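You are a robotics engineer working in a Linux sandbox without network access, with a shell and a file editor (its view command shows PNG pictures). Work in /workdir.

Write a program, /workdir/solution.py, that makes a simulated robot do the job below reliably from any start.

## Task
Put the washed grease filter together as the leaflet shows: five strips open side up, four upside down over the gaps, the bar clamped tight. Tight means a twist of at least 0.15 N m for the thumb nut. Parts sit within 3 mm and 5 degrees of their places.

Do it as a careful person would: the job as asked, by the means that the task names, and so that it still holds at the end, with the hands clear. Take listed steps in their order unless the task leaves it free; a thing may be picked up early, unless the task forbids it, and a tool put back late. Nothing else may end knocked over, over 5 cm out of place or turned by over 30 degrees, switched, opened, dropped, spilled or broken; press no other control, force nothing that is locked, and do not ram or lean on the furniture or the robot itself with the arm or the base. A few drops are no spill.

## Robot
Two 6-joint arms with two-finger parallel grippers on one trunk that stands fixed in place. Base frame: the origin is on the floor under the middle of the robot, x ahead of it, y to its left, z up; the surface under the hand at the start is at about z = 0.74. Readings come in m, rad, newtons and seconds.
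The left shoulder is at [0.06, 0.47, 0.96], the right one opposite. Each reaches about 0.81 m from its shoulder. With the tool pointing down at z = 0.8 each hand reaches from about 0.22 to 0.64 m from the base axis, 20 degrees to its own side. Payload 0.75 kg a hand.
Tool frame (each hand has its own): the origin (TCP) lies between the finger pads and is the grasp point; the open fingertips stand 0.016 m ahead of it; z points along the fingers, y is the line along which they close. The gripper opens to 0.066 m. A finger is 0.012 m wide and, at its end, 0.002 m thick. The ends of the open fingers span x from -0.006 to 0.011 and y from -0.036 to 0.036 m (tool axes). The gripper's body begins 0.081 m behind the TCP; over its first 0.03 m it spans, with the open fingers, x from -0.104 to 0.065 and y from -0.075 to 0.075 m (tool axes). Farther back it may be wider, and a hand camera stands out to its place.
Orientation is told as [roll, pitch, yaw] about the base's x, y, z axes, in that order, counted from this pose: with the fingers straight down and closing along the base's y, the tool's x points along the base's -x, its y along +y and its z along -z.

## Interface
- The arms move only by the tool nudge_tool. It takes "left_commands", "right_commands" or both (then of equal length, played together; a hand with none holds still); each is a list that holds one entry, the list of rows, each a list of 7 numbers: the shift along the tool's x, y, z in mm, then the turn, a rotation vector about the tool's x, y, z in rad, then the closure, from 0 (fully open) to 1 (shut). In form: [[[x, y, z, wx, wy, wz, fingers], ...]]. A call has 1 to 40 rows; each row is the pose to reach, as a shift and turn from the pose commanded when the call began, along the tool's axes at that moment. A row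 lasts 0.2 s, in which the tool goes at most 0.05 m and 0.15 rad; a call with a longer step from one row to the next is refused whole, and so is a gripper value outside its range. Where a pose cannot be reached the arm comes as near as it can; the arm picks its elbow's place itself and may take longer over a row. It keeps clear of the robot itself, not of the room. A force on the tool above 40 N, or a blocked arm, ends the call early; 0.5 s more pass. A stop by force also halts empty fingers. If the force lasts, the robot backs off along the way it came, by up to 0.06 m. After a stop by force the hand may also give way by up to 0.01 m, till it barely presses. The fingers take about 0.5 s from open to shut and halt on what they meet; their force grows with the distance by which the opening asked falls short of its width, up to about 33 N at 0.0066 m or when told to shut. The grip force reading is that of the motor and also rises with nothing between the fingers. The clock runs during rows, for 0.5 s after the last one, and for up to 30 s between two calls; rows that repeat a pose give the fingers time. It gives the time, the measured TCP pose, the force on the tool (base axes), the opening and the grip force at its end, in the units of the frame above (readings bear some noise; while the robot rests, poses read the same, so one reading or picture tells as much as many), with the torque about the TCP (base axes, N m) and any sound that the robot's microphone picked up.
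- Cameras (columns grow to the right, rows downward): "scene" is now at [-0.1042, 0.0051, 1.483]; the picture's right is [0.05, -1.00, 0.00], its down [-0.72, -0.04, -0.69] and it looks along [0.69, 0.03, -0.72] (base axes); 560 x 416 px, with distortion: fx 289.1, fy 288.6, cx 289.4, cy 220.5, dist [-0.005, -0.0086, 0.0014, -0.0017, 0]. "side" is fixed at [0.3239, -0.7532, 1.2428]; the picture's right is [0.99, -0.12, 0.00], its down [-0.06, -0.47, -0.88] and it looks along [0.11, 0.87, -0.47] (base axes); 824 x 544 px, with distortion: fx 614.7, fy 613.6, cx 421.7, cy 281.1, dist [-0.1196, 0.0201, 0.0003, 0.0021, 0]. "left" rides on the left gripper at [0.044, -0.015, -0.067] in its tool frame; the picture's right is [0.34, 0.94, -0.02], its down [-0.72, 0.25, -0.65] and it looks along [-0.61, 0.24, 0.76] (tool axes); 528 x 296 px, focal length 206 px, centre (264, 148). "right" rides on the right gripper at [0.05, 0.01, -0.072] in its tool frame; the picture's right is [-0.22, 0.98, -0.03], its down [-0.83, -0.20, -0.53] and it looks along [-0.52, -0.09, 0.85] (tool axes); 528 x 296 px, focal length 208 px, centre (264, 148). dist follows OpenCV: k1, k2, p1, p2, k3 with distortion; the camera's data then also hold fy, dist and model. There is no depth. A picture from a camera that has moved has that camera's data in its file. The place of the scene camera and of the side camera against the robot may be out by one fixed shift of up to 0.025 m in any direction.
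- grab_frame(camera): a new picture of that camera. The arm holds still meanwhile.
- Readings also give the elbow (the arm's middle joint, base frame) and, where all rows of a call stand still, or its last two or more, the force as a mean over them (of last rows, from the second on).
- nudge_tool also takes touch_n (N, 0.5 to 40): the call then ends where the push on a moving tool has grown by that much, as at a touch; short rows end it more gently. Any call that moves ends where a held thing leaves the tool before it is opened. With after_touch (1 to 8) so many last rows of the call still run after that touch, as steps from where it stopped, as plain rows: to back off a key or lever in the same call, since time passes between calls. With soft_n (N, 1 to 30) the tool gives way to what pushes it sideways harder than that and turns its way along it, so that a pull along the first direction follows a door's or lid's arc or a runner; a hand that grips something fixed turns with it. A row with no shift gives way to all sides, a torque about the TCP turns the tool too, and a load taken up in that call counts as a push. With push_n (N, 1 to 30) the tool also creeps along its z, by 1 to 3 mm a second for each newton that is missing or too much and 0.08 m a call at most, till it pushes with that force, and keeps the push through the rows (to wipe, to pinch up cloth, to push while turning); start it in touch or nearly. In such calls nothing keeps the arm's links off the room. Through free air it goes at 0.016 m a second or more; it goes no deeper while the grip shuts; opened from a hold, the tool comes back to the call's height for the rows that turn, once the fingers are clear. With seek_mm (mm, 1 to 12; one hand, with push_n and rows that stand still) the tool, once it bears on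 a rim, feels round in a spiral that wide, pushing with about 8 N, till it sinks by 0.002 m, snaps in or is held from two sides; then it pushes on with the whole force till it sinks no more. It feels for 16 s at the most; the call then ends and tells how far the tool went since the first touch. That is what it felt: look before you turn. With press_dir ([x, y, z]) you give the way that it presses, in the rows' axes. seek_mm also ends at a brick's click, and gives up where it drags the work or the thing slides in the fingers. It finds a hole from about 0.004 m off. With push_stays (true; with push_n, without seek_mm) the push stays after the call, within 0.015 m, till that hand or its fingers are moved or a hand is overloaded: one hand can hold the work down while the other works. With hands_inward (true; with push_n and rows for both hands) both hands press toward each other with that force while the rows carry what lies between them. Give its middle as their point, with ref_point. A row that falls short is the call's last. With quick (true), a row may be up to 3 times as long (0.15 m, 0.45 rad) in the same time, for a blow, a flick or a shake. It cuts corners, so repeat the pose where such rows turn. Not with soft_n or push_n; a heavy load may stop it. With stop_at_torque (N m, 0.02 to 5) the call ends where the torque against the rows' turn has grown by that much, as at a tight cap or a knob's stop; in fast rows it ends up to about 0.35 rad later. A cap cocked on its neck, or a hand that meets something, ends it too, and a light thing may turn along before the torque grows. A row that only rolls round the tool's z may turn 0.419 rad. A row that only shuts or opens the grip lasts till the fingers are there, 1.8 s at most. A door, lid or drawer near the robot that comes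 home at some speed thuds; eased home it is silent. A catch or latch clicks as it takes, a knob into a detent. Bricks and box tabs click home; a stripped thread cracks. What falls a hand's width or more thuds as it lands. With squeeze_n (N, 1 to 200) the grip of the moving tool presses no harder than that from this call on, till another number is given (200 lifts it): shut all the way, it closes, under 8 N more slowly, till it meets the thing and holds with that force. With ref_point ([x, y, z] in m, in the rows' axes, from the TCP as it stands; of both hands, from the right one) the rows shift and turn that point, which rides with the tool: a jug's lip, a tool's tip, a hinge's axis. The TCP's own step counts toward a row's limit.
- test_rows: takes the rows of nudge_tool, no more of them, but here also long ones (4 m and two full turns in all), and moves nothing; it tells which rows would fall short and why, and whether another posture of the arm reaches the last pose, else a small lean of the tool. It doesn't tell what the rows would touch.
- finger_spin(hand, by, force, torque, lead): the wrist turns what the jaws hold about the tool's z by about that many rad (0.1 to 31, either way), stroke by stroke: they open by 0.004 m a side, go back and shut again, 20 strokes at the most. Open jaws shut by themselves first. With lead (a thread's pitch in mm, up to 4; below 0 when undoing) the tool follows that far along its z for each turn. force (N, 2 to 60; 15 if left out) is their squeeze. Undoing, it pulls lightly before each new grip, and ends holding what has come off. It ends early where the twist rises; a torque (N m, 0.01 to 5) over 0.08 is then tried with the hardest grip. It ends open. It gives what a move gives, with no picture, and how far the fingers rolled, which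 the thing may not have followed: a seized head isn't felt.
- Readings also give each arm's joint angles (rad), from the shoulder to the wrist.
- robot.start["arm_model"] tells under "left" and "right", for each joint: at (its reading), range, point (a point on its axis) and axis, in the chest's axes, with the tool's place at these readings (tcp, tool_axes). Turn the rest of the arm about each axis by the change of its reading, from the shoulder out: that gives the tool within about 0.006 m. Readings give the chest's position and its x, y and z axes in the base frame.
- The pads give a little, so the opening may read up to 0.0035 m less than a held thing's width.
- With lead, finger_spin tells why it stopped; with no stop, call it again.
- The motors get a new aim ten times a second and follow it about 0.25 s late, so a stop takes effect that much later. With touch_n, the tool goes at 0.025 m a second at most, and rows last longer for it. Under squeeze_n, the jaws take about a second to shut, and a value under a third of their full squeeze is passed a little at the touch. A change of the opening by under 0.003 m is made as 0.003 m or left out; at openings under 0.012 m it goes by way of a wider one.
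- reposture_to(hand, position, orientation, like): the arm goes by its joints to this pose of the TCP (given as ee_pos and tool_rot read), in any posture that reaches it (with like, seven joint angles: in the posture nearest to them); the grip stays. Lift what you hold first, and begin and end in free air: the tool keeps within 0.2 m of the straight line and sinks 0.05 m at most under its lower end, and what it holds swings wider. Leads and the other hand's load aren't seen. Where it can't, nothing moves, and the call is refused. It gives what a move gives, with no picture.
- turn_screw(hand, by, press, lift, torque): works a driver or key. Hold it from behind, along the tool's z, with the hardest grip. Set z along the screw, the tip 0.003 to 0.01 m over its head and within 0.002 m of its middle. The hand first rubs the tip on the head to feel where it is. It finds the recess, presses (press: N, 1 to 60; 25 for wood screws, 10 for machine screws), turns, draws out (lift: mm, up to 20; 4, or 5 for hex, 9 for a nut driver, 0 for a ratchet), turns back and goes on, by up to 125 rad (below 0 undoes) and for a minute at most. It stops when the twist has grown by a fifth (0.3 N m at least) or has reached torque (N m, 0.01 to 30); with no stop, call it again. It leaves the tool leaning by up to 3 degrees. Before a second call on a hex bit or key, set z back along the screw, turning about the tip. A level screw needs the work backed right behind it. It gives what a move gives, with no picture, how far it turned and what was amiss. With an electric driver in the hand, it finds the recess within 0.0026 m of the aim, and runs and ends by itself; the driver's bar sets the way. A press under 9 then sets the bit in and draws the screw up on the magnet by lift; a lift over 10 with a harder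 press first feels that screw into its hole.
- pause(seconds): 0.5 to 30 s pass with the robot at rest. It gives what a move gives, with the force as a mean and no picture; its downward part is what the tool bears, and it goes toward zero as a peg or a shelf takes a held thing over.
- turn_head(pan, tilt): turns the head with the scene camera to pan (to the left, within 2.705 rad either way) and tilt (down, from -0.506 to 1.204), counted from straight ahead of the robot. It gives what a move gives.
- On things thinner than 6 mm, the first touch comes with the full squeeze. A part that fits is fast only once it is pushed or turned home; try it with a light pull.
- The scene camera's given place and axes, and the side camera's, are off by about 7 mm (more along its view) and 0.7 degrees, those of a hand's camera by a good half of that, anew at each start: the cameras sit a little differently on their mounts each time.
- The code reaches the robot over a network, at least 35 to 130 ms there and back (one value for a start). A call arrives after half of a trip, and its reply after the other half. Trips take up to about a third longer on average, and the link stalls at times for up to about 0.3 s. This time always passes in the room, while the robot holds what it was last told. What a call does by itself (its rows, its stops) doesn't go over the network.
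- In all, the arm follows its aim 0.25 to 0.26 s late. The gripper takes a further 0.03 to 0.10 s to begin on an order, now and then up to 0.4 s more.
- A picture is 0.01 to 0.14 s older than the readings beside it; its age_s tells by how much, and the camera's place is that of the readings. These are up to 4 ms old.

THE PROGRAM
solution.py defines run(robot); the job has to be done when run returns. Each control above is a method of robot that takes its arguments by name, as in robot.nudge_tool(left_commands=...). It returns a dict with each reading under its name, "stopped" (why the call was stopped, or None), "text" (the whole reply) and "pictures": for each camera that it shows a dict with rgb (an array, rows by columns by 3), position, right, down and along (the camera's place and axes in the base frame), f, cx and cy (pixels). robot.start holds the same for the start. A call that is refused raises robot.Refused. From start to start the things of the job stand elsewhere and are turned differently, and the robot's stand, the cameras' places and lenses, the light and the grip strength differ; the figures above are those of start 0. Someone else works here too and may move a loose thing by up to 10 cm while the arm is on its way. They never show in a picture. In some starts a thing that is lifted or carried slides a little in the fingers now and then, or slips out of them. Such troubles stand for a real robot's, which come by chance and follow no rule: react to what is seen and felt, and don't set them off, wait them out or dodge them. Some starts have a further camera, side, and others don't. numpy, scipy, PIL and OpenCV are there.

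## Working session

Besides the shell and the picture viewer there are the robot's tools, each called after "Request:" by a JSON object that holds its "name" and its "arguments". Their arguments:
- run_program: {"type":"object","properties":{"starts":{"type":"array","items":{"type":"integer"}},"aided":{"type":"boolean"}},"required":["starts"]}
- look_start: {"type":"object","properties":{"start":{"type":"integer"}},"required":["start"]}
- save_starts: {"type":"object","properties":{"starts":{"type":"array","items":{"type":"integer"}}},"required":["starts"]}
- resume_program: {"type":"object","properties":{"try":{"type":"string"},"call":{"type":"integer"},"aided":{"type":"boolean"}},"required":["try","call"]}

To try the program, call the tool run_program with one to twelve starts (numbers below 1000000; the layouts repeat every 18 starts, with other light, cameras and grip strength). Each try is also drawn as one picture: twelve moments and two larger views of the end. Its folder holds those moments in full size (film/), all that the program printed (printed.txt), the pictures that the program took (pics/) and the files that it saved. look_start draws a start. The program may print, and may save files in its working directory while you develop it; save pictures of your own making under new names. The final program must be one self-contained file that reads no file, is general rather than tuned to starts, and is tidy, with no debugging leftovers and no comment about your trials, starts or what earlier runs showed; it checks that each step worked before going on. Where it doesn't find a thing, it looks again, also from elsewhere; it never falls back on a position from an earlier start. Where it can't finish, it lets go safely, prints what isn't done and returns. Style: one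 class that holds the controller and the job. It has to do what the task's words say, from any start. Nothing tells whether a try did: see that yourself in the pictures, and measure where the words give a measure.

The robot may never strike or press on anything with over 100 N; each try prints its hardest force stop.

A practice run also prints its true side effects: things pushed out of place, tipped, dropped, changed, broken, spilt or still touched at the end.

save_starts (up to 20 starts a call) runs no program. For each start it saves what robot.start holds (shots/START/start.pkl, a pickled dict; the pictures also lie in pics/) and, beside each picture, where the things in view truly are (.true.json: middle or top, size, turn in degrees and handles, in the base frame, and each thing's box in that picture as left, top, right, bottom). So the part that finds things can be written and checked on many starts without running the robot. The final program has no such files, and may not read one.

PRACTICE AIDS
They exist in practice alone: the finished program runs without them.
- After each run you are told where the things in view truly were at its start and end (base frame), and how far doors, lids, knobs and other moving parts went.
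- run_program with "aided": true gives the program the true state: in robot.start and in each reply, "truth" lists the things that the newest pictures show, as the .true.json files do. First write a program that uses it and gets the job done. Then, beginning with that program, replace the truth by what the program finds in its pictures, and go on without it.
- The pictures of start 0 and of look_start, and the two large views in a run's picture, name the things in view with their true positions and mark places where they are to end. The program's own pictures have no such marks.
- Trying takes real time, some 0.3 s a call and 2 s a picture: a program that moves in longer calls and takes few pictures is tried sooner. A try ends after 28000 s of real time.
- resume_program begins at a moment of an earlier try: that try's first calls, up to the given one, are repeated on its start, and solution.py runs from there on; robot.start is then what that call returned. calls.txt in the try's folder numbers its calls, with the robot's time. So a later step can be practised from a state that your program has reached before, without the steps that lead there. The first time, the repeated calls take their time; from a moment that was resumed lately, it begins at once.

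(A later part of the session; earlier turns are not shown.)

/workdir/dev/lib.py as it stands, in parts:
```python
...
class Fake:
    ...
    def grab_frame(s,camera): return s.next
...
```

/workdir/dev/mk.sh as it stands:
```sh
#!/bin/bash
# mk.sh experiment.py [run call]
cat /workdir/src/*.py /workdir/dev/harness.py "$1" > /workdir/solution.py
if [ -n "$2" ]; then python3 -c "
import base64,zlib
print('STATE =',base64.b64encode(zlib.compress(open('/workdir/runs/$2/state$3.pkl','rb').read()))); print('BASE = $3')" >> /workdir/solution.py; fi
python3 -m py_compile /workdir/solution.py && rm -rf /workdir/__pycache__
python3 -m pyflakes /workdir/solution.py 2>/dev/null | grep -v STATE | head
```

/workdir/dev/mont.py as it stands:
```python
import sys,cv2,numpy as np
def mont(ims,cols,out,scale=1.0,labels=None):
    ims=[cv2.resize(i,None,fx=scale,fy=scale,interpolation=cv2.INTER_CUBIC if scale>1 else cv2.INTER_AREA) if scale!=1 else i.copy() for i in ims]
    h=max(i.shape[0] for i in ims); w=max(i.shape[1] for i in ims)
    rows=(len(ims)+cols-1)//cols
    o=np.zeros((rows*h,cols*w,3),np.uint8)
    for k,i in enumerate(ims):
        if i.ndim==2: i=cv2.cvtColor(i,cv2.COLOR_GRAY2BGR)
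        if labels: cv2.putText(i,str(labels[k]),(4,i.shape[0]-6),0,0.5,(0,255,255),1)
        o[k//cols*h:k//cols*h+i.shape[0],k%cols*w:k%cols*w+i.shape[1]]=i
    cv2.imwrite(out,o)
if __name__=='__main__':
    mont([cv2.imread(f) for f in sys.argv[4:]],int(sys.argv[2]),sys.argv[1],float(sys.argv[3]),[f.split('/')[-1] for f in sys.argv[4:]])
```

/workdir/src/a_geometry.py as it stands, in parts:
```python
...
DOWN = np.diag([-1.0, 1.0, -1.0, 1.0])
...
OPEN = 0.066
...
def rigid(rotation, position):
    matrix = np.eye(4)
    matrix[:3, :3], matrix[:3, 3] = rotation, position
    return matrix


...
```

```bash
cd /workdir; sed -n '418,440p' runs/023_start16/calls.txt | cut -c1-250; ls runs/023_start16/pics | grep png | sed -n '/^41/p;/^42/p;/^43/p'; ls runs/023_start16/pics | tail -5; cat dev/lib.py
```

```text
418 722.7 s nudge_tool
419 722.8 s grab_frame
420 722.9 s grab_frame
421 724.8 s nudge_tool
422 724.9 s grab_frame
423 726.6 s nudge_tool
424 727.8 s nudge_tool
425 730.6 s nudge_tool
426 731.5 s nudge_tool
427 732.8 s nudge_tool
428 733.9 s nudge_tool
429 735.1 s nudge_tool
430 736.2 s nudge_tool
431 738.4 s nudge_tool
432 743.0 s nudge_tool
433 745.8 s nudge_tool
434 745.8 s grab_frame
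435 748.2 s nudge_tool
436 748.3 s grab_frame
437 748.4 s grab_frame
438 753.5 s nudge_tool
439 753.5 s grab_frame
440 757.5 s nudge_tool
424_right.png
427_right.png
428_left.png
431_right.png
433_right.png
434_right.png
742_left.png
744_left.json
744_left.png
746_left.json
746_left.png
import sys,time,pickle,glob,os
sys.path.insert(0,'/workdir/dev')
from mont import mont
exec(compile(''.join(open(f).read() for f in sorted(glob.glob('/workdir/src/*.py'))),'core','exec'))
np.set_printoptions(precision=2,suppress=True,linewidth=200)
cv2.setNumThreads(1)
def load(run):
    L=pickle.load(open(f'/workdir/runs/{run}/log.pkl','rb')); P=[]
    for o in L[1:]:
        if 'taken' in o and o.get('pictures'):
            (c,p),=o['pictures'].items(); P.append(dict(cam=c,tag=o['tag'],pic=p,o=o,img=p['rgb'][...,::-1].copy()))
    return L,P
def bgr(v):
    return np.uint8(255*cv2.cvtColor(v.lab/np.float32([1,1.5,1.5]),cv2.COLOR_Lab2BGR).clip(0,1))
COL=[(0,255,0),(255,255,0),(0,0,255),(255,0,255),(0,255,255),(255,128,0)]
def draw(v,items,sc=2,mask=True):
    im=cv2.resize(bgr(v),None,fx=sc,fy=sc,interpolation=cv2.INTER_CUBIC)
    if mask:
        cs,_=cv2.findContours(cv2.resize(v.free,im.shape[1::-1],interpolation=0),cv2.RETR_LIST,cv2.CHAIN_APPROX_NONE); cv2.drawContours(im,cs,-1,(200,80,80),1)
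    for k,p in enumerate(items):
        P=edge_samples(v,p.shape,p.pose,[o for o in items if o is not p],max(2.5,5/sc))[0]
        for u in (pixels_of(v,apply(p.pose,P))+0.5)*sc-0.5: cv2.circle(im,tuple(np.rint(u*16).astype(int)),8,COL[k%6],-1,cv2.LINE_AA,4)
    return im
def rd(o,h): return rigid(Rotation.from_euler('xyz',o[h+'_tool_rot']).as_matrix(),o[h+'_ee_pos'])@DOWN

import json
def shot(k):
    return pickle.load(open(f'/workdir/shots/{k}/start.pkl','rb')), json.load(open(f'/workdir/shots/{k}/pics/000_scene.true.json'))
DEBUG=print
class Fake:
    def __init__(s,L): s.start=L[0]
    def grab_frame(s,camera): return s.next
def replay(run):
    L,P=load(run); r=Fake(L); J=FilterAssembly(r)
    def look(p):
        J.reading=r.next=p['o']; return J.look(p['cam'])
    return L,P,J,r,look
def calibrated(k):
    L,P,J,r,look=replay(f'005_start{k}'); J.arms,J.size,J.frame,J.level=pickle.load(open(f'/workdir/dev/cal{k}.pkl','rb'))
    return L,P,J,r,look
def tpose(t):
    T=shift(*t['centre'])@turn(z=np.radians(t['yaw']))
    if t['name']=='baffle strip': return T@turn(z=np.pi/2)@turn(x=np.pi*(t['tilt']>90))
    if t['name'] in('clamp bar','filter frame','thumb nut'): T[2,3]=t['foot_top_z'][0]
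    return T
def crop(v,items,c,w,h,sc):
    im=draw(v,items,sc,False); u=np.int32(pixels_of(v,np.array(c))*sc); im=cv2.copyMakeBorder(im,h,h,w,w,0)
    return im[max(0,u[1]+h//2):u[1]+h+h//2,max(0,u[0]+w//2):u[0]+w+w//2]
def ba(G,make,free,items,root,its=10):
    """items: Record(v,size,pose,expected,others)"""
    for it in range(its):
        w=1.5 if it<3 else 0.8
        Hs=np.eye(len(free))*1e4; bs=np.zeros(len(free)); sc=[]
        sh0=make(1.0); shs=[]
        for k in free:
            setattr(G,k,getattr(G,k)+1e-5); shs.append((make(1.0).edges-sh0.edges)/1e-5); setattr(G,k,getattr(G,k)-1e-5)
        for e in items:
            sh=make(e.size); f=refine([e.v],sh,e.pose,root,e.others,expected=e.expected,widths=(w,)); e.pose=f.pose
            if f.count<8: continue
            sc.append(f.score)
            P,D,_=edge_samples(e.v,sh,e.pose,e.others,3); u,n=edge_normals(e.v,e.pose,P,D); off,st=edge_peaks(e.v,u,n,np.ceil(2.5*w+1))
            vo=st*np.exp(-.5*(off/w)**2); t=vo.sum(1); y=(vo*off).sum(1)/(t+1e-9); W=t/(t+.25)
            C=inverse(e.v.pose)@e.pose; S=apply(C,P); sl=n*e.v.focal/S[:,2:]; sl=np.c_[sl,-(sl*S[:,:2]).sum(1)/S[:,2]]@C[:3,:3]; Jc=np.c_[sl,np.cross(P,sl)]
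            A=sh.edges[:,0]; B=sh.edges[:,1]-A; tt=(((P[:,None]-A)*B).sum(2)/(B*B).sum(1)).clip(0,1); d=norm(A+tt[...,None]*B-P[:,None]); i=d.argmin(1); tt=tt[np.arange(len(P)),i][:,None]; W=W*(d.min(1)<1e-6)
            Gm=np.array([((s[i,0]*(1-tt)+s[i,1]*tt)*e.size*sl).sum(1) for s in shs]).T
            Ai=np.linalg.inv((Jc.T*W)@Jc+np.linalg.inv(root@root.T)); Bm=(Gm.T*W)@Jc
            Hs+=(Gm.T*W)@Gm-Bm@Ai@Bm.T; bs+=(Gm.T*W)@y-Bm@Ai@((Jc.T*W)@y)
        for k,x in zip(free,np.linalg.solve(Hs,bs)): setattr(G,k,getattr(G,k)+1.5*x)
        if it in(0,its//2,its-1): print(round(np.mean(sc),3),' '.join(f'{k}={getattr(G,k)*1000:.2f}' for k in free))
def commands(L,h):
    c=rd(L[0],h)
    for o in L:
        kw=o.get('kw',{})
        if o.get('call')=='reposture_to' and kw['hand']==h: c=rd({h+'_tool_rot':kw['orientation'],h+'_ee_pos':kw['position']},h)
        if h+'_commands' in kw and o['call']=='nudge_tool':
            c=c@from_vector(np.array(kw[h+'_commands'][0][-1][:6])/np.repeat([1000,1],3))
            if o['stopped']: c=rd(o,h)
        yield o,c
def recal(run):
    L,P,J,r,look=replay(run); J.arms,J.size,J.frame,J.level=pickle.load(open(f'/workdir/runs/{run}/cal.pkl','rb'))
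    J.kinds,J.seats=kinds_of(J.size),seats_of(J.size); J.frame.kind=J.kinds['frame']; J.frame.shape=J.frame.kind.shape
    for p in P: p['i']=[k for k,o in enumerate(L) if o is p['o']][0]
    return L,P,J,r,look
def state(run,call,log=None):
    L,P,J,r,look=log or recal(run); st=pickle.load(open(f'/workdir/runs/{run}/state{call}.pkl','rb')); T=st['things']
    for p in T: p.kind=J.kinds[p.name]; p.shape=p.kind.shape
    J.frame,J.parts,J.board=T[0],T[1:],st['board']
    for s,(i,d) in zip(J.seats,st['seats']): s.part,(s.turned,s.twist)=None if i is None else T[i],d
    return L,P,J,r,look
def truths(k):
    T={}
    for f in glob.glob(f'/workdir/shots/{k}/pics/*.true.json'):
        for t in json.load(open(f))['things']: T[t['name'],tuple(t['centre'])]=t
    return list(T.values())

def pics(P,a,b): return [p for p in P if a<=p['i']<=b]
```

```bash
cd /workdir; tail -3 runs/023_start16/calls.txt; tail -30 runs/023_start16/printed.txt | cut -c1-150; ls runs/023_start16/pics | grep png | wc -l; ls runs/023_start16/pics | grep png | sed -n '/^44/p;/^45/p;/^46/p;/^47/p' | tr '\n' ' '; ls runs/023_start16/film; cat dev/mont.py
```

```text
691 1271.5 s grab_frame
692 1274.3 s nudge_tool
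693 1274.4 s grab_frame
   at call 528
   refind [0.56 0.56 0.34 0.42 0.36 0.31 0.34]
   seated 0.86 [-0.   0.2  0.2  0.2  1.5 12. ] TRUE [-1.2 -0.9 19. ]
stock
   u 0.84 err [-0.7  1.6 -1. ] tilt 0/180
   n 0.83 err [ 4.8  2.5 -1.2] tilt 0/0
   b 0.74 err [-0.5  2.2  0.2] tilt 0/0
   u 0.70 err [-5.  -0.8 -0.4] tilt 0/180
   u 0.68 err [-3.6  1.2  4.9] tilt 23/90
   n 0.65 err [-4.2  2.5 -1.2] tilt 0/0
restock
   n 0.90 err [ 5.1  1.8 -1.7] tilt 0/0
   n 0.85 err [-4.6  2.2 -1.6] tilt 0/0
   u 0.82 err [-0.7  1.6 -1. ] tilt 0/180
   u 0.82 err [-4.4 -0.3 -2.2] tilt 0/180
   b 0.74 err [-0.5  2.2  0.2] tilt 0/0
   u 0.71 err [-3.4  1.2  4.8] tilt 23/90
MOVE upper strip right cost 4.4 lean 0.00 [-14.   0.   4.] [ 0.51 -0.2 ] call 610
   found err [-3.2 16.6 -0.9] tilt 44/180 0.72 0.65 moved 15.7
Setback: the upper strip isn't where it was
   at call 615
   refind [0.55 0.55 0.33 0.41 0.34 0.31 0.34]
   seated 0.86 [-0.   0.4  0.1 -0.2  0.9 12.3] TRUE [-1.2 -0.9 19. ]
stock
   n 0.84 err [ 4.8  2.4 -1.4] tilt 0/0
   u 0.82 err [-0.9  1.3 -1. ] tilt 0/180
   u 0.72 err [-4.7 -0.8 -0.4] tilt 0/180
   b 0.70 err [-0.7  2.1  0.5] tilt 0/0
   n 0.69 err [-3.5  2.2 -1.4] tilt 0/0
   u 0.61 err [ -6.5 -13.3  21.8] tilt 28/0
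247
445_right.png 447_right.png 448_left.png 451_right.png 454_right.png 462_right.png 463_left.png 465_right.png 477_right.png 00_0s.png
01_34s.png
02_77s.png
03_107s.png
04_158s.png
05_295s.png
06_409s.png
07_576s.png
08_789s.png
09_939s.png
10_1123s.png
11_1274s.png
import sys,cv2,numpy as np
def mont(ims,cols,out,scale=1.0,labels=None):
    ims=[cv2.resize(i,None,fx=scale,fy=scale,interpolation=cv2.INTER_CUBIC if scale>1 else cv2.INTER_AREA) if scale!=1 else i.copy() for i in ims]
    h=max(i.shape[0] for i in ims); w=max(i.shape[1] for i in ims)
    rows=(len(ims)+cols-1)//cols
    o=np.zeros((rows*h,cols*w,3),np.uint8)
    for k,i in enumerate(ims):
        if i.ndim==2: i=cv2.cvtColor(i,cv2.COLOR_GRAY2BGR)
        if labels: cv2.putText(i,str(labels[k]),(4,i.shape[0]-6),0,0.5,(0,255,255),1)
        o[k//cols*h:k//cols*h+i.shape[0],k%cols*w:k%cols*w+i.shape[1]]=i
    cv2.imwrite(out,o)
if __name__=='__main__':
    mont([cv2.imread(f) for f in sys.argv[4:]],int(sys.argv[2]),sys.argv[1],float(sys.argv[3]),[f.split('/')[-1] for f in sys.argv[4:]])
```

```bash
cd /workdir; ls runs/023_start16/pics | grep png | sed -n '/^4[0-9]/p' | tr '\n' ' '; d=runs/023_start16/pics; grep -c grab_frame runs/023_start16/calls.txt; awk '/grab_frame/{n++; if($1>=405&&$1<=442) print $1,n}' runs/023_start16/calls.txt | tr '\n' ';'; ls $d | grep png | cat -n | sed -n '135,160p' | tr '\n' ' '
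```

```text
406_right.png 407_left.png 409_right.png 424_right.png 427_right.png 428_left.png 431_right.png 433_right.png 434_right.png 445_right.png 447_right.png 448_left.png 451_right.png 454_right.png 462_right.png 463_left.png 465_right.png 477_right.png 480_right.png 481_left.png 483_right.png 485_right.png 497_left.png 499_left.png 243
405 128;406 129;409 130;411 131;419 132;420 133;422 134;434 135;436 136;437 137;439 138;441 139;   135	454_right.png    136	462_right.png    137	463_left.png    138	465_right.png    139	477_right.png    140	480_right.png    141	481_left.png    142	483_right.png    143	485_right.png    144	497_left.png    145	499_left.png    146	501_left.png    147	503_left.png    148	505_left.png    149	508_left.png    150	510_left.png    151	512_left.png    152	514_left.png    153	516_left.png    154	518_left.png    155	520_left.png    156	522_left.png    157	525_right.png    158	527_right.png    159	529_right.png    160	531_right.png 
```

```bash
cd /workdir; d=runs/023_start16/pics; python3 dev/mont.py v/a.png 2 1.6 $d/462_right.png $d/465_right.png $d/463_left.png $d/481_left.png $d/477_right.png $d/480_right.png
```

```text
(no output)
```

View /workdir/v/a.png

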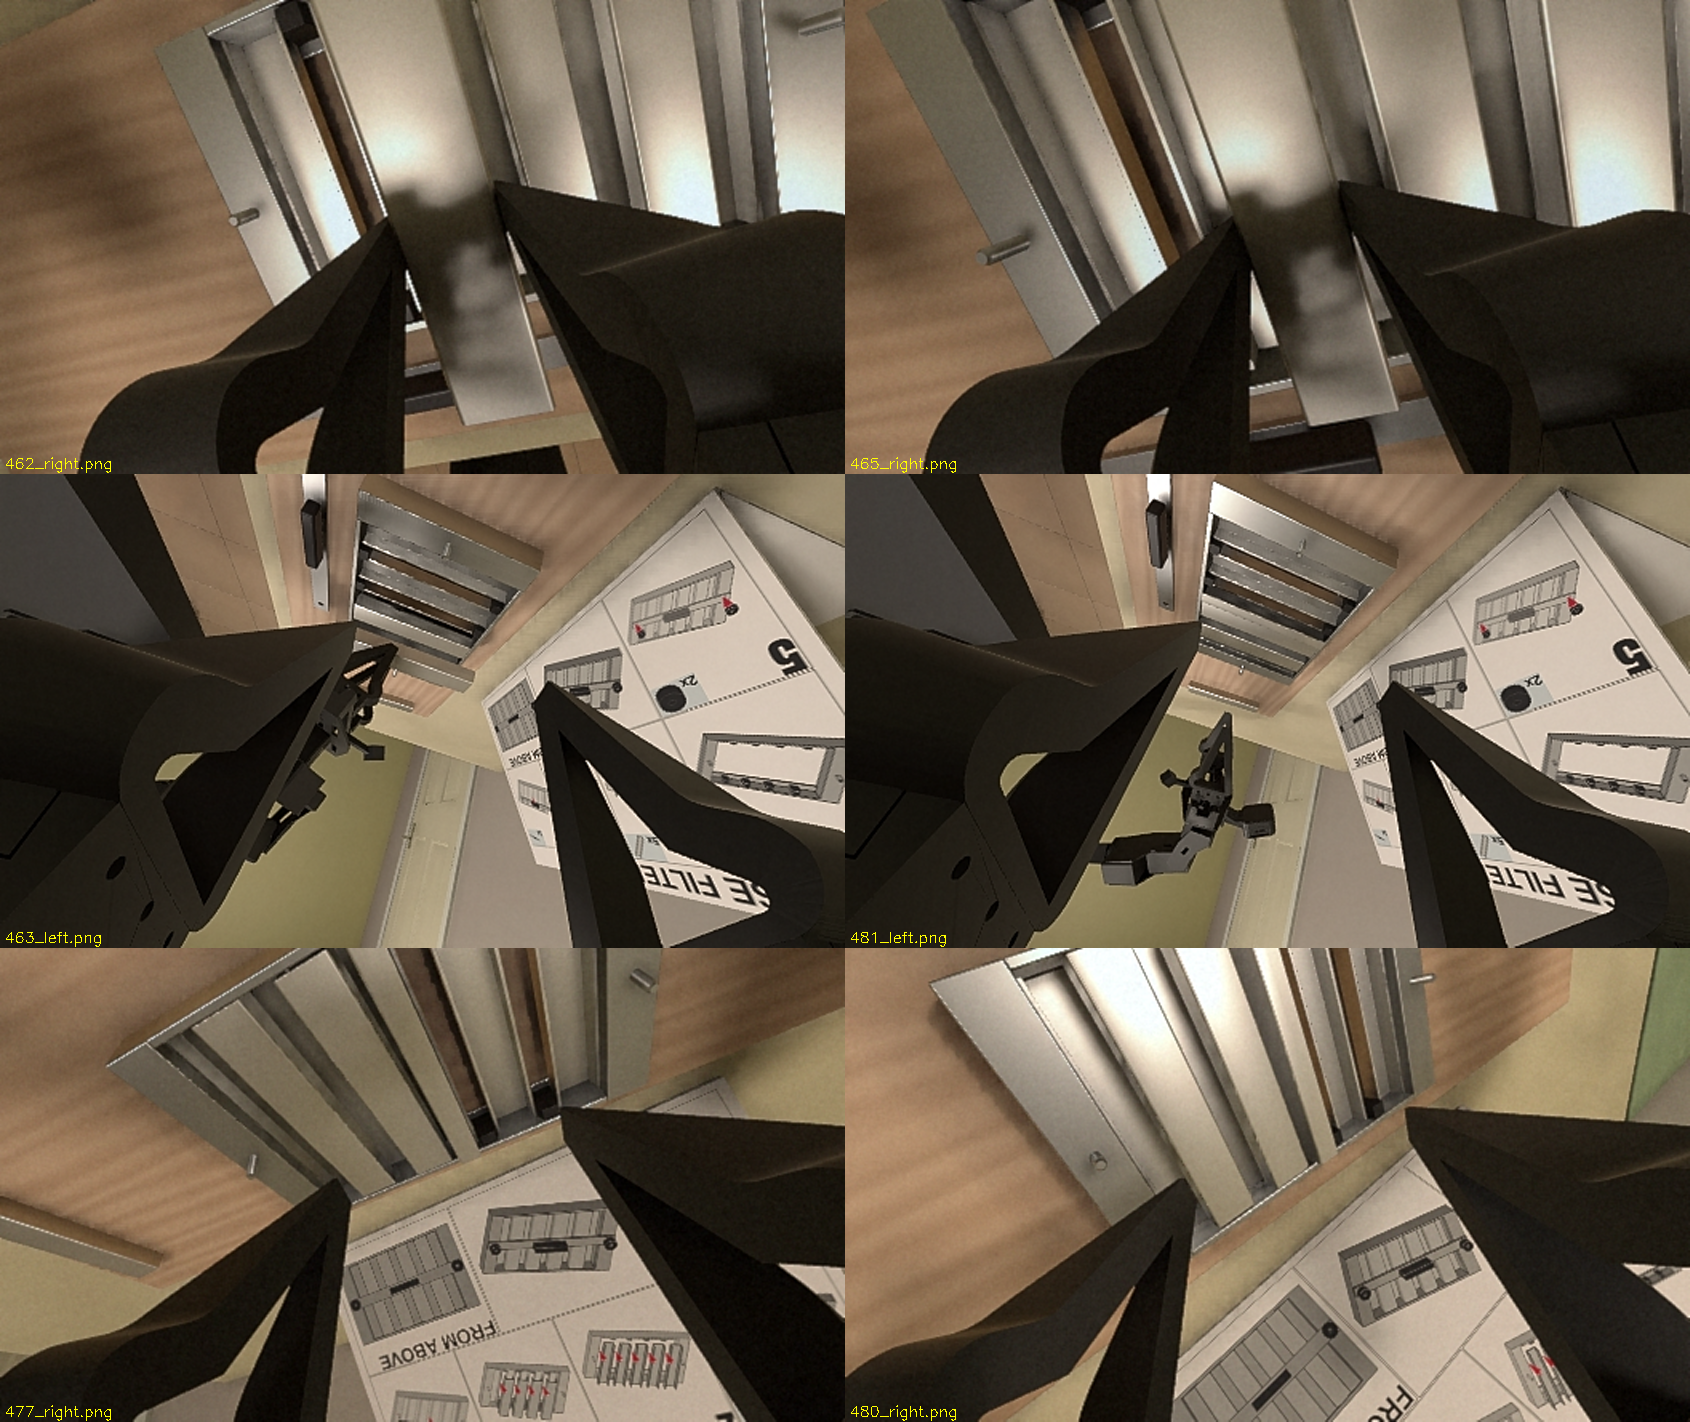

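```bash
cd /workdir; cat > dev/e5.py <<'E'
def show(r, tag):
    o = r.last
    print(tag, 'gap %.1f' % (o['right_finger_gap']*1000), o['right_grasp_force'], o['right_contact_force'], o['right_ee_pos'], o['right_tool_rot'])
    for cam in ('right', 'left'):
        g = r.grab_frame(camera=cam)
    for t in g['truth']:
        if t['name'] in ('filter frame',) or (t['name'] == 'baffle strip' and t['tilt'] > 20): print('    ', t['name'], t['centre'], t['tilt'], t['yaw'])
def main(r):
    show(r, 'start')
    r.pause(seconds=0.5); show(r, 'pause')
E
dev/mk.sh dev/e5.py
```

```text
(no output)
```

Request:
{"name": "resume_program", "arguments": {"try": "023_start16", "call": 431, "aided": true}}

```text
start 16: the program ran to its end; ended at 740 s after 5 calls; force stops 0; side effects: none; picture: runs/024_start16/film.png
truly, at the start (base frame, m): filter frame middle [0.495, 0.033, 0.777], turned -82.0 degrees; baffle strip middle [0.458, 0.2, 0.763], turned 104.0 degrees; baffle strip middle [0.451, 0.251, 0.763], turned 98.0 degrees; baffle strip middle [0.418, 0.317, 0.763], turned 106.0 degrees; baffle strip middle [0.303, 0.346, 0.763], turned -78.0 degrees; baffle strip middle [0.472, 0.458, 0.757], turned 106.0 degrees; baffle strip middle [0.516, -0.132, 0.763], turned -94.0 degrees; baffle strip middle [0.512, -0.193, 0.763], turned -85.0 degrees; baffle strip middle [0.522, -0.247, 0.763], turned -81.0 degrees; baffle strip middle [0.528, -0.321, 0.763], turned -77.0 degrees; clamp bar middle [0.349, 0.024, 0.768], turned 99.0 degrees; thumb nut middle [0.36, 0.444, 0.752], turned 68.0 degrees; thumb nut middle [0.358, -0.303, 0.763], turned -89.0 degrees; filter parts board middle [0.453, 0.027, 0.749], turned -82.0 degrees; leaflet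 middle [0.746, 0.05, 0.876], turned -78.0 degrees
truly, at the end (base frame, m): filter frame middle [0.489, -0.002, 0.777], turned -82.0 degrees; baffle strip middle [0.483, 0.043, 0.766], turned 98.0 degrees; baffle strip middle [0.49, -0.002, 0.766], turned 98.0 degrees; baffle strip middle [0.477, 0.088, 0.766], turned 98.0 degrees; baffle strip middle [0.496, -0.048, 0.766], turned -82.0 degrees; baffle strip middle [0.502, -0.094, 0.766], turned -82.0 degrees; baffle strip middle [0.489, 0.003, 0.775], turned 98.0 degrees; baffle strip middle [0.498, -0.073, 0.774], turned -82.0 degrees; baffle strip middle [0.493, -0.026, 0.774], turned -81.0 degrees; baffle strip middle [0.528, -0.321, 0.763], turned -77.0 degrees; clamp bar middle [0.349, 0.024, 0.768], turned 99.0 degrees; thumb nut middle [0.36, 0.444, 0.752], turned 68.0 degrees; thumb nut middle [0.358, -0.303, 0.763], turned -89.0 degrees; filter parts board middle [0.453, 0.027, 0.749], turned -82.0 degrees; leaflet middle [0.746, 0.05, 0.876], turned -78.0 degrees
start gap 35.6 0.1 [0.9, 1.5, -4.6] [0.4597, 0.0177, 0.8303] [-0.026, 0.377, -2.948]
     filter frame [0.489, -0.002, 0.777] 0 -82.0
     baffle strip [0.489, 0.003, 0.775] 90 98.0
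     baffle strip [0.498, -0.073, 0.774] 180 -82.0
     baffle strip [0.493, -0.026, 0.774] 180 -81.0
     baffle strip [0.528, -0.321, 0.763] 180 -77.0
pause gap 35.6 0.0 [1.1, 1.8, -4.3] [0.4597, 0.0177, 0.8304] [-0.026, 0.377, -2.948]
     filter frame [0.489, -0.002, 0.777] 0 -82.0
     baffle strip [0.489, 0.003, 0.775] 90 98.0
     baffle strip [0.498, -0.073, 0.774] 180 -82.0
     baffle strip [0.493, -0.026, 0.774] 180 -81.0
     baffle strip [0.528, -0.321, 0.763] 180 -77.0
calls 6 pics 4 real 3 cpu 0 robot 740
```

```bash
cd /workdir; cat > dev/e5.py <<'E'
def show(r, tag):
    o = r.last
    print(tag, 'gap %.1f' % (o['right_finger_gap']*1000), o['right_grasp_force'], o['right_contact_force'], o['right_ee_pos'], o['right_tool_rot'])
    g = r.grab_frame(camera='right')
    print('    ', *[(t['centre'], t['tilt'], t['yaw']) for t in g['truth'] if t['name'] in ('filter frame',) or (t['name'] == 'baffle strip' and t['tilt'] > 20 and t['centre'][1] > -0.05)])
def main(r):
    show(r, 'start')
    c = 1 - 0.036 / OPEN
    r.nudge_tool(right_commands=[[[0]*6+[c]]*2]); show(r, 'open')
    o = r.last; R = (rigid(Rotation.from_euler('xyz', o['right_tool_rot']).as_matrix(), 0) @ DOWN)[:3, :3]
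    for k in range(5):
        r.nudge_tool(right_commands=[[[*(R.T @ [0, 0, 8]).tolist(), 0, 0, 0, c]]*2]); show(r, 'up')
E
dev/mk.sh dev/e5.py
```

```text
(no output)
```

Request:
{"name": "resume_program", "arguments": {"try": "023_start16", "call": 429, "aided": true}}

```text
start 16: the program ran to its end; ended at 742 s after 13 calls; force stops 0; side effects: the hand isn't clear of filter high0; picture: runs/025_start16/film.png
truly, at the start (base frame, m): filter frame middle [0.495, 0.033, 0.777], turned -82.0 degrees; baffle strip middle [0.458, 0.2, 0.763], turned 104.0 degrees; baffle strip middle [0.451, 0.251, 0.763], turned 98.0 degrees; baffle strip middle [0.418, 0.317, 0.763], turned 106.0 degrees; baffle strip middle [0.303, 0.346, 0.763], turned -78.0 degrees; baffle strip middle [0.472, 0.458, 0.757], turned 106.0 degrees; baffle strip middle [0.516, -0.132, 0.763], turned -94.0 degrees; baffle strip middle [0.512, -0.193, 0.763], turned -85.0 degrees; baffle strip middle [0.522, -0.247, 0.763], turned -81.0 degrees; baffle strip middle [0.528, -0.321, 0.763], turned -77.0 degrees; clamp bar middle [0.349, 0.024, 0.768], turned 99.0 degrees; thumb nut middle [0.36, 0.444, 0.752], turned 68.0 degrees; thumb nut middle [0.358, -0.303, 0.763], turned -89.0 degrees; filter parts board middle [0.453, 0.027, 0.749], turned -82.0 degrees; leaflet middle [0.746, 0.05, 0.876], turned -78.0 degrees
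truly, at the end (base frame, m): filter frame middle [0.489, -0.002, 0.777], turned -82.0 degrees; baffle strip middle [0.482, 0.043, 0.766], turned 98.0 degrees; baffle strip middle [0.49, -0.002, 0.766], turned 98.0 degrees; baffle strip middle [0.477, 0.088, 0.766], turned 98.0 degrees; baffle strip middle [0.496, -0.048, 0.766], turned -82.0 degrees; baffle strip middle [0.502, -0.094, 0.766], turned -82.0 degrees; baffle strip middle [0.488, 0.003, 0.775], turned 100.0 degrees; baffle strip middle [0.498, -0.073, 0.774], turned -82.0 degrees; baffle strip middle [0.492, -0.027, 0.774], turned -81.0 degrees; baffle strip middle [0.528, -0.321, 0.763], turned -77.0 degrees; clamp bar middle [0.349, 0.024, 0.768], turned 99.0 degrees; thumb nut middle [0.36, 0.444, 0.752], turned 68.0 degrees; thumb nut middle [0.358, -0.303, 0.763], turned -89.0 degrees; filter parts board middle [0.453, 0.027, 0.749], turned -82.0 degrees; leaflet middle [0.746, 0.05, 0.876], turned -78.0 degrees
start gap 16.8 33.1 [-3.0, -4.7, 11.9] [0.4653, 0.0162, 0.8028] [-0.026, 0.391, -2.95]
     ([0.489, -0.002, 0.777], 0, -82.0) ([0.488, 0.008, 0.776], 112, -82.0) ([0.493, -0.026, 0.774], 180, -81.0)
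open gap 35.6 0.2 [0.6, 1.2, 2.5] [0.4606, 0.0164, 0.7926] [-0.024, 0.372, -2.948]
     ([0.489, -0.002, 0.777], 0, -82.0) ([0.488, 0.003, 0.774], 90, -107.0) ([0.493, -0.026, 0.774], 180, -81.0)
up gap 35.6 0.1 [1.4, 1.4, -0.3] [0.4576, 0.0155, 0.7917] [-0.017, 0.363, -2.944]
     ([0.489, -0.002, 0.777], 0, -82.0) ([0.488, 0.003, 0.775], 90, 99.0) ([0.492, -0.026, 0.774], 180, -81.0)
up gap 36.0 0.6 [3.6, 5.4, -3.2] [0.4542, 0.0151, 0.7909] [-0.009, 0.352, -2.939]
     ([0.489, -0.002, 0.777], 0, -82.0) ([0.488, 0.003, 0.775], 90, 98.0) ([0.492, -0.026, 0.774], 180, -81.0)
up gap 35.6 0.5 [6.9, 10.3, -3.8] [0.4527, 0.0149, 0.796] [-0.005, 0.349, -2.936]
     ([0.489, -0.002, 0.777], 0, -82.0) ([0.488, 0.003, 0.774], 90, -84.0) ([0.492, -0.027, 0.774], 180, -81.0)
up gap 35.6 0.0 [2.3, 3.7, -4.0] [0.452, 0.0131, 0.8017] [0.002, 0.344, -2.934]
     ([0.489, -0.002, 0.777], 0, -82.0) ([0.488, 0.003, 0.775], 90, 100.0) ([0.492, -0.027, 0.774], 180, -81.0)
up gap 35.6 0.1 [-0.5, 1.0, -3.7] [0.4521, 0.0133, 0.8104] [0.003, 0.344, -2.932]
     ([0.489, -0.002, 0.777], 0, -82.0) ([0.488, 0.003, 0.775], 90, 100.0) ([0.492, -0.027, 0.774], 180, -81.0)
calls 14 pics 7 real 19 cpu 0 robot 741
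```

```bash
cd /workdir; ls -l --time-style=full-iso runs/023_start16/state6*.pkl runs/023_start16/pics/746_left.png runs/023_start16/film.png runs/023_start16/printed.txt runs/023_start16/state125.pkl | cut -c24-; awk '{d=$2-p; if(d>14) print $1,$2,d,$4; p=$2}' runs/023_start16/calls.txt; grep -h "^calls" runs/023_*/printed.txt; free -m
```

```text
t 1102701 1970-01-01 00:00:00.000000000 +0000 runs/023_start16/film.png
t  190245 1970-01-01 00:00:00.000000000 +0000 runs/023_start16/pics/746_left.png
t   10277 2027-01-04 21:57:59.520405890 +0000 runs/023_start16/printed.txt
t    7918 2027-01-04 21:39:32.172251998 +0000 runs/023_start16/state125.pkl
t    9421 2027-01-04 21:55:41.745280471 +0000 runs/023_start16/state609.pkl
t    9208 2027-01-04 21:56:04.084059128 +0000 runs/023_start16/state615.pkl
113 209.1 32.9 nudge_tool
126 261.0 34.6 nudge_tool
505 876.3 33 nudge_tool
524 939.0 34.5 nudge_tool
591 1065.7 33 nudge_tool
610 1123.2 28.6 nudge_tool
679 1252.6 33 nudge_tool
calls 1188 pics 227 real 2529 cpu 141 robot 1813
calls 1554 pics 330 real 3209 cpu 235 robot 2374
calls 1239 pics 247 real 2705 cpu 164 robot 1920
calls 1258 pics 239 real 2718 cpu 166 robot 1951
calls 1264 pics 244 real 2760 cpu 219 robot 1874
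calls 1158 pics 253 real 2707 cpu 235 robot 1892
calls 1188 pics 225 real 2593 cpu 164 robot 1747
calls 1125 pics 226 real 2325 cpu 156 robot 1680
calls 1251 pics 250 real 2653 cpu 203 robot 1926
calls 1344 pics 260 real 3000 cpu 197 robot 2064
calls 1245 pics 254 real 2672 cpu 181 robot 1906
               total        used        free      shared  buff/cache   available
Mem:            3984         339        3673          13         191        3644
Swap:              0           0           0
```

```bash
cd /workdir; cat src/b_vision.py
```

```text
# ---------------------------------------------------------------- pictures

def view_of(picture):
    """A picture without distortion, with its camera."""
    focal = np.array([picture["f"], picture.get("fy", picture["f"])])
    centre = np.array([picture["cx"], picture["cy"]]) - 0.5
    rgb = np.ascontiguousarray(picture["rgb"])
    if picture.get("dist") is not None:
        matrix = np.array([[focal[0], 0, centre[0]], [0, focal[1], centre[1]], [0, 0, 1]])
        rgb = cv2.undistort(rgb, matrix, np.array(picture["dist"], float))
    lab = cv2.cvtColor(rgb.astype(np.float32) / 255, cv2.COLOR_RGB2Lab)
    gain = np.clip(70 / max(np.percentile(lab[..., 0], 85), 1), 0.8, 2.0)
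    axes = Rotation.from_matrix(np.c_[picture["right"], picture["down"], picture["along"]])
    return Record(lab=lab * np.float32(gain * np.array([1, 1.5, 1.5])), focal=focal, centre=centre,
                  pose=rigid(axes.as_matrix(), picture["position"]),
                  free=np.ones(lab.shape[:2], np.uint8), field=None)


def project(view, points):
    """Pixels of points given in the camera's axes."""
    return points[..., :2] / np.maximum(points[..., 2:], 1e-3) * view.focal + view.centre


def pixels_of(view, points):
    return project(view, apply(inverse(view.pose), points))


def read(image, pixels, method=cv2.INTER_LINEAR):
    pixels = np.float32(pixels)
    return cv2.remap(image, pixels[..., 0], pixels[..., 1], method, borderMode=cv2.BORDER_REPLICATE)


def in_sight(view, pixels):
    size = np.array(view.free.shape[::-1])
    inner = np.clip(np.rint(pixels), 3, size - 4).astype(int)
    return (np.abs(inner - pixels) <= 0.5).all(-1) & (view.free[inner[..., 1], inner[..., 0]] > 0)


def blank_out(view, hulls):
    """Marks what lies behind these convex bodies as unseen."""
    for hull in hulls:
        points = apply(inverse(view.pose), hull)
        if points[:, 2].mean() > 0:
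            outline = cv2.convexHull(np.int32(np.rint(project(view, points))))
            cv2.fillConvexPoly(view.free, outline, 0)
            cv2.polylines(view.free, [outline], True, 0, 8)


def without(view, hull):
    """A copy of a view with one more body blanked out."""
    view = Record(**{**vars(view), "free": view.free.copy(), "field": None})
    blank_out(view, [hull])
    return view


def doubled(normals):
    return np.c_[normals[:, 0] ** 2 - normals[:, 1] ** 2, 2 * normals.prod(1)]


def edge_field(view):
    """For each pixel the edge's strength, 0 to 1, as a vector at twice the angle of its normal."""
    if view.field is None:
        smooth = cv2.GaussianBlur(view.lab, (0, 0), 0.7)
        gx, gy = cv2.Sobel(smooth, -1, 1, 0) / 8, cv2.Sobel(smooth, -1, 0, 1) / 8
        field = np.dstack([(gx * gx - gy * gy).sum(2), 2 * (gx * gy).sum(2)])
        field = cv2.GaussianBlur(field, (0, 0), 0.7)
        view.field = field * (view.free / (norm(field) + 5.0))[..., None]
    return view.field


def hidden(points, eye, shape):
    """Which points the shape hides from the eye, all in the shape's axes."""
    rays = eye - points
    rays = np.where(np.abs(rays) < 1e-9, 1e-9, rays)
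    a = (shape.solids[:, 0] + 1.5e-4 - points[:, None]) / rays[:, None]
    b = (shape.solids[:, 1] - 1.5e-4 - points[:, None]) / rays[:, None]
    covered = (np.maximum(a, b).min(2).clip(max=1) > np.minimum(a, b).max(2).clip(min=0)).any(1)
    for x, radius, foot, top in shape.rods:
        a, b = (np.array([[foot + 1.5e-4], [top - 1.5e-4]]) - points[:, 2]) / rays[:, 2]
        enter, leave = np.minimum(a, b).clip(min=0), np.maximum(a, b).clip(max=1)
        start, way = points[:, :2] - (x, 0), rays[:, :2]
        nearest = np.clip(-(start * way).sum(1) / (way * way).sum(1), enter, leave)
        covered |= (leave > enter) & (norm(start + nearest[:, None] * way) < 0.97 * radius)
    return covered


def edge_samples(view, shape, pose, others=(), spacing=6):
    """Points on the edges that the view shows, in the shape's axes, their directions and edges."""
    to_camera = inverse(view.pose) @ pose
    eye, edges = inverse(to_camera)[:3, 3], [shape.edges]
    for x, radius, foot, top in shape.rods:
        a, b = radius * unit(np.array([-eye[1], eye[0] - x]))
        edges.append([[(x + s * a, s * b, foot), (x + s * a, s * b, top)] for s in (-1, 1)])
    edges = np.concatenate(edges)
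    ends = apply(to_camera, edges)
    depth = np.maximum(ends[..., 2], 0.05)
    length = norm(np.diff(ends[..., :2] / depth[..., None], axis=1)[:, 0]) * view.focal[0]
    counts = np.clip(np.ceil(length / spacing - 0.25), 0, 150).astype(int)
    index = np.repeat(np.arange(len(edges)), counts)
    t = (np.arange(len(index)) - (np.cumsum(counts) - counts)[index] + 0.5) / counts[index]
    t = t * depth[index, 0] / (t * depth[index, 0] + (1 - t) * depth[index, 1])
    directions = edges[index, 1] - edges[index, 0]
    points = edges[index, 0] + directions * t[:, None]
    seen = apply(to_camera, points)
    keep = (seen[:, 2] > 0.03) & in_sight(view, project(view, seen))
    keep[keep] = ~hidden(points[keep], eye, shape)
    for other in others:
        into = inverse(other.pose) @ pose
        keep[keep] = ~hidden(apply(into, points[keep]), apply(into, eye), other.shape)
    return points[keep], unit(directions[keep]), index[keep]


def edge_normals(view, pose, points, directions):
    pixels = pixels_of(view, apply(pose, points))
    along = unit(pixels_of(view, apply(pose, points + 1e-4 * directions)) - pixels)
    return pixels, along[:, ::-1] * (-1, 1)


def edge_peaks(view, pixels, normals, reach, rising=False):
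    """Where along each normal the colour changes fastest, and how far each such place counts."""
    steps = np.arange(-reach - 1.5, reach + 1.6, 0.5)
    line = pixels[:, None] + steps[:, None] * normals[:, None]
    along = (normals[:, ::-1] * (1, -1))[:, None]
    profile = np.mean([read(view.lab, line + k * along, cv2.INTER_CUBIC) for k in (-1.5, 0, 1.5)], 0)
    slope = (profile[:, 4:] + profile[:, 3:-1] - profile[:, 1:-3] - profile[:, :-4]) / 3
    slope = slope[..., 0].clip(min=0) if rising else norm(slope)
    a, b, c = slope[:, :-2], slope[:, 1:-1], slope[:, 2:]
    peak = np.where((b > a) & (b >= c), b, 0)
    offsets = steps[3:-3] + (peak > 0) * 0.25 * (c - a) / np.maximum(2 * b - a - c, 1e-6)
    return offsets, peak ** 2 / (peak ** 2 + 4) * np.sqrt(peak / (peak.max(1, keepdims=True) + 1e-6))


def align(views, sampler, pose, expected, root, widths=(2.0, 1.3, 0.9, 0.7), rising=False):
    """Draws a model's edges onto those in the pictures, held back toward the expected pose."""
    stiffness = np.linalg.inv(root @ root.T)
    for width in widths:
        batches = []
        for view in views:
            points, directions = sampler(view, pose)
            if len(points):
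                pixels, normals = edge_normals(view, pose, points, directions)
                peaks = edge_peaks(view, pixels, normals, np.ceil(2.5 * width + 1), rising)
                batches.append((view, points, pixels, normals, *peaks))
        if not batches:
            return Record(pose=pose, score=0.0, count=0, information=np.zeros((6, 6)))
        for _ in range(4):
            information, pull, matched = np.zeros((6, 6)), np.zeros(6), []
            for view, points, pixels, normals, offsets, strengths in batches:
                to_camera = inverse(view.pose) @ pose
                seen = apply(to_camera, points)
                misses = offsets - ((project(view, seen) - pixels) * normals).sum(1)[:, None]
                votes = strengths * np.exp(-0.5 * (misses / width) ** 2)
                total = votes.sum(1)
                weights = total / (total + 0.25)
                slope = normals * view.focal / seen[:, 2:]
                slope = np.c_[slope, -(slope * seen[:, :2]).sum(1) / seen[:, 2]] @ to_camera[:3, :3]
                jacobian = np.c_[slope, np.cross(points, slope)]
                weighted = jacobian.T * weights / (2 * width) ** 2
                information += weighted @ jacobian
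                pull += weighted @ ((votes * misses).sum(1) / (total + 1e-9))
                matched.extend(weights)
            pull -= stiffness @ to_vector(inverse(expected) @ pose)
            pose = pose @ from_vector(np.linalg.solve(information + stiffness, pull))
    return Record(pose=pose, score=np.mean(matched), count=len(matched), information=information)


def refine(views, shape, pose, root, others=(), expected=None, **options):
    def sampler(view, at):
        return edge_samples(view, shape, at, others)[:2]
    return align(views, sampler, pose, pose if expected is None else expected, root, **options)


def edge_votes(view, pose, points, directions):
    """How clearly, 0 to 1, the picture has an edge at each of these points along its direction."""
    pixels, normals = edge_normals(view, pose, points, directions)
    offsets, strengths = edge_peaks(view, pixels, normals, 2)
    votes = (strengths * np.exp(-0.5 * offsets ** 2)).sum(1).clip(max=1)
    agreement = (unit(read(edge_field(view), pixels[None])[0]) * doubled(normals)).sum(1)
    return np.sqrt(votes) * agreement.clip(min=0)


def support(views, shape, pose, others=()):
    """How well the pictures bear out a pose, 0 to 1. A short edge that is missing counts too."""
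    totals, counts = np.zeros((2, len(shape.edges) + 2 * len(shape.rods)))
    for view in views:
        points, directions, index = edge_samples(view, shape, pose, others, 4)
        if len(points):
            np.add.at(totals, index, edge_votes(view, pose, points, directions))
            np.add.at(counts, index, 1)
    if counts.sum() < 12:
        return 0.0
    proof = np.exp(np.average(np.log((totals + 0.5) / (counts + 1)), weights=counts / (counts + 12)))
    return proof * min(0.4 + darkness(views, apply(pose, shape.dark)), 1) if len(shape.dark) else proof


def hollowness(views, shape, pose):
    """How clearly slanting views show the corners of a strip's floor, as only an open one can."""
    length, width, _ = shape.bounds[1]
    votes = [0.5]
    for view in best_views(views, shape, pose, 8):
        eye = apply(inverse(pose), view.pose[:3, 3])
        points = np.linspace((-0.8 * length, 0, 0.001), (0.8 * length, 0, 0.001), 20)
        points[:, 1] = -0.94 * width * np.sign(eye[1])
        if 0.3 < abs(eye[1]) / eye[2] < 1.2:
            seen = in_sight(view, pixels_of(view, apply(pose, points)))
            votes.extend(edge_votes(view, pose, points, np.array([1, 0, 0]))[seen])
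    return np.mean(votes)


def right_way_up(views, part):
    """A factor on a strip's proof for whether it looks as open or as closed as it should."""
    if "strip" not in part.kind.name:
        return 1.0
    hollow = hollowness(views, part.shape, part.pose)
    return min(0.35 + hollow, 1) if "lower" in part.kind.name else min(1.25 - hollow, 0.9)


def best_views(views, shape, pose, count):
    """The views that show most of a shape, from near and from above."""
    def worth(view):
        way = view.pose[:3, 3] - pose[:3, 3]
        seen = in_sight(view, pixels_of(view, apply(pose, corners(shape.bounds))))
        return (seen.mean() - 0.3) * way[2] / norm(way) ** 2
    return [view for view in sorted(views, key=worth, reverse=True)[:count] if worth(view) > 0]


def search(views, shape, pose, root, others=(), draws=1500):
    """The best fit within a spread around pose: random trials, narrowed down, then aligned."""
    batches, random = [], np.random.default_rng(0)
    for view in views:
        points, directions, _ = edge_samples(view, shape, pose, others)
        keep = random.permutation(len(points))[:max(60, 300 // len(views))]
        if len(keep) > 5:
            _, normals = edge_normals(view, pose, points[keep], directions[keep])
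            batches.append((view, np.float32(points[keep]), np.float32(doubled(normals))))
    trials = random.normal(size=(draws, root.shape[1]))
    for blur, scatter in ((3.0, 0.4), (2.0, 0.2), (1.4, 0.1), (1.0, 0.05), (0.8, 0.0)):
        moves = trials @ root.T
        turns = Rotation.from_rotvec(moves[:, 3:]).as_matrix()
        score, count = np.zeros(len(moves)), 1
        for view, points, wanted in batches:
            to_camera = inverse(view.pose) @ pose
            seen = points @ np.float32(to_camera[:3, :3] @ turns).transpose(0, 2, 1)
            seen += np.float32(apply(to_camera, moves[:, :3]))[:, None]
            field = read(cv2.GaussianBlur(edge_field(view), (0, 0), blur), project(view, seen))
            score += (field[..., 0] * wanted[:, 0] + field[..., 1] * wanted[:, 1]).clip(min=0).sum(1)
            count += len(points)
        trials = trials[np.argsort(0.002 * (trials ** 2).sum(1) - score / count)[:30]]
        if scatter:
            trials = np.repeat(trials, 20, axis=0)
            trials = trials + scatter * random.normal(size=trials.shape)
    fits = [refine(views, shape, pose @ from_vector(root @ trial), root, others, pose)
            for trial in (trials[0], trials[15])]
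    return max(fits, key=lambda fit: fit.score)


def best_fit(views, shape, guesses, others, margin):
    """The proof and pose of the best of some searches; later ones must be better by a margin."""
    best = (-1.0, None)
    for guess, root in guesses:
        pose = search(views, shape, guess, root, others).pose
        proof = support(views, shape, pose, others)
        if proof > best[0] + margin:
            best = (proof, pose)
    return best


def fit_fingers(view, gap):
    """The tool's pose as a hand camera shows it, from the fingers' dark silhouette."""
    points, directions = finger_outline(gap)
    _, normals = edge_normals(view, np.eye(4), points, directions)
    place = np.zeros(3)
    for step, blur in ((0.003, 4.0), (0.0007, 1.5)):
        light = cv2.GaussianBlur(np.minimum(view.lab[..., 0], 40), (0, 0), blur)
        trials = place + step * np.array(list(itertools.product(range(-6, 7), repeat=3)))
        pixels = pixels_of(view, points + trials[:, None])
        contrast = read(light, pixels + blur * normals) - read(light, pixels - blur * normals)
        place = trials[contrast.mean(1).argmax()]
    root = adjoint(view.pose) @ spread(0.005, 0.006, 0.005, 0.005)
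    return align([view], lambda *_: (points, directions), shift(*place), np.eye(4), root,
                 (3.0, 2.0, 1.2, 0.7, 0.5), rising=True)


def darkness(views, points):
    """The share of the sightings of these points in which they look black."""
    shades = []
    for view in views:
        pixels = pixels_of(view, points)
        shades.extend(read(view.lab, pixels[None])[0, in_sight(view, pixels), 0])
    return np.mean(np.array(shades) < 45) if shades else 1.0


def plan_view(views, area, height, cell=0.002):
    """The views' edges and colours laid onto a level plane, steep and near views counting most."""
    x, y = np.meshgrid(np.arange(*area[0], cell), np.arange(*area[1], cell))
    grid = np.float32(np.dstack([x, y, np.full_like(x, height)]))
    field, colour, total = np.zeros(x.shape, complex), np.zeros(grid.shape), np.zeros(x.shape)
    for view in views:
        pixels = pixels_of(view, grid)
        distance = norm(grid - view.pose[:3, 3])
        weight = in_sight(view, pixels) * (view.pose[2, 3] - height) ** 3 / distance ** 4
        edge = read(edge_field(view), pixels)
        normal = np.sqrt(edge[..., 0] + 1j * edge[..., 1])
        along_y, along_x = np.gradient(pixels[..., 0] - 1j * pixels[..., 1])
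        normal = (normal * along_x).real + 1j * (normal * along_y).real
        field += weight * norm(edge) * (normal / (np.abs(normal) + 1e-9)) ** 2
        colour += weight[..., None] * read(view.lab, pixels)
        total += weight
    return Record(field=field / (total + 0.1), colour=np.float32(colour / (total[..., None] + 1e-9)),
                  seen=total > 0.1, corner=np.array([area[0][0], area[1][0]]), cell=cell)


def turned(plan, angle):
    """Lays a plan's x along a heading: a function for its images, and one from pixels to places."""
    rows, columns = plan.field.shape
    rotation = turn(z=angle)[:2, :2]
    size = np.int32(np.abs(rotation.T) @ (columns, rows))
    matrix = np.c_[rotation, np.array([columns, rows]) / 2 - rotation @ size / 2]

    def warp(image):
        return cv2.warpAffine(np.float32(image), matrix, tuple(size),
                              flags=cv2.INTER_LINEAR | cv2.WARP_INVERSE_MAP)
    return warp, lambda column, row: plan.corner + plan.cell * matrix @ (column, row, 1)


def line_evidence(plan, angle):
    """How much each cell of a plan looks like an edge along this heading."""
    strength = np.abs(plan.field)
    agreement = -(plan.field * np.exp(-2j * angle)).real / (strength + 1e-9)
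    return strength * agreement.clip(min=0) ** 3


def best_pair(evidence, unlike, spacing):
    """The strength and the rows of two edges about so far apart, with the sought hue between."""
    rows = np.arange(len(evidence))
    steps = evidence * (np.roll(unlike, 5, 0) - np.roll(unlike, -5, 0))
    steps = np.convolve(steps.sum(1), (1, 2, 1), "same")
    strength = np.outer(steps.clip(min=0), -steps) * (np.abs((rows - rows[:, None]) / spacing - 1) < 0.06)
    return strength.max(), *np.unravel_index(strength.argmax(), strength.shape)


def summits(score, count):
    rows, columns = np.nonzero((score >= cv2.dilate(score, np.ones((7, 7)))) & (score > 0.05))
    best = np.argsort(-score[rows, columns])[:count]
    return zip(score[rows, columns][best], columns[best], rows[best])


def rectangles(plan, half_length, half_width, count, headings=(0, np.pi)):
    """The likeliest level poses, at height nought, of a rectangle's outline in a plan."""
    a, b, found = round(half_length / plan.cell), round(half_width / plan.cell), []
    for angle in np.arange(*headings, 0.004 / half_length):
        warp, place = turned(plan, angle)
        sides = cv2.blur(warp(line_evidence(plan, angle)), (2 * a + 1, 3))
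        ends = cv2.blur(warp(line_evidence(plan, angle + np.pi / 2)), (5, 2 * b + 1))
        score = (np.sqrt(np.abs(np.roll(sides, b, 0) * np.roll(sides, -b, 0)))
                 + max(0.25, b / a) * (np.roll(ends, a, 1) + np.roll(ends, -a, 1)))
        found += [(value, shift(*place(column, row)) @ turn(z=angle))
                  for value, column, row in summits(score, count)]
    chosen = []
    for _, pose in sorted(found, key=lambda entry: -entry[0]):
        offsets = [np.abs(inverse(other) @ pose) for other in chosen]
        if all(o[0, 3] > 0.03 or o[1, 3] > 0.008 or o[1, 0] > 0.2 for o in offsets):
            chosen.append(pose)
        if len(chosen) == count:
            break
    return chosen


def dark_spots(plan, radius, count):
    """The likeliest places of a black disc in a plan."""
    light = np.float32(np.where(plan.seen, plan.colour[..., 0], 30).clip(25, 55) / 30)
    radius /= plan.cell
    size = 2 * int(1.5 * radius) + 1
    around = cv2.morphologyEx(light, cv2.MORPH_CLOSE,
                              cv2.getStructuringElement(cv2.MORPH_ELLIPSE, (size, size)))
    score = cv2.GaussianBlur(around - light, (0, 0), 0.6 * radius)
    return [shift(*(plan.corner + plan.cell * np.array([column, row])))
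            for _, column, row in summits(score, count)]
```

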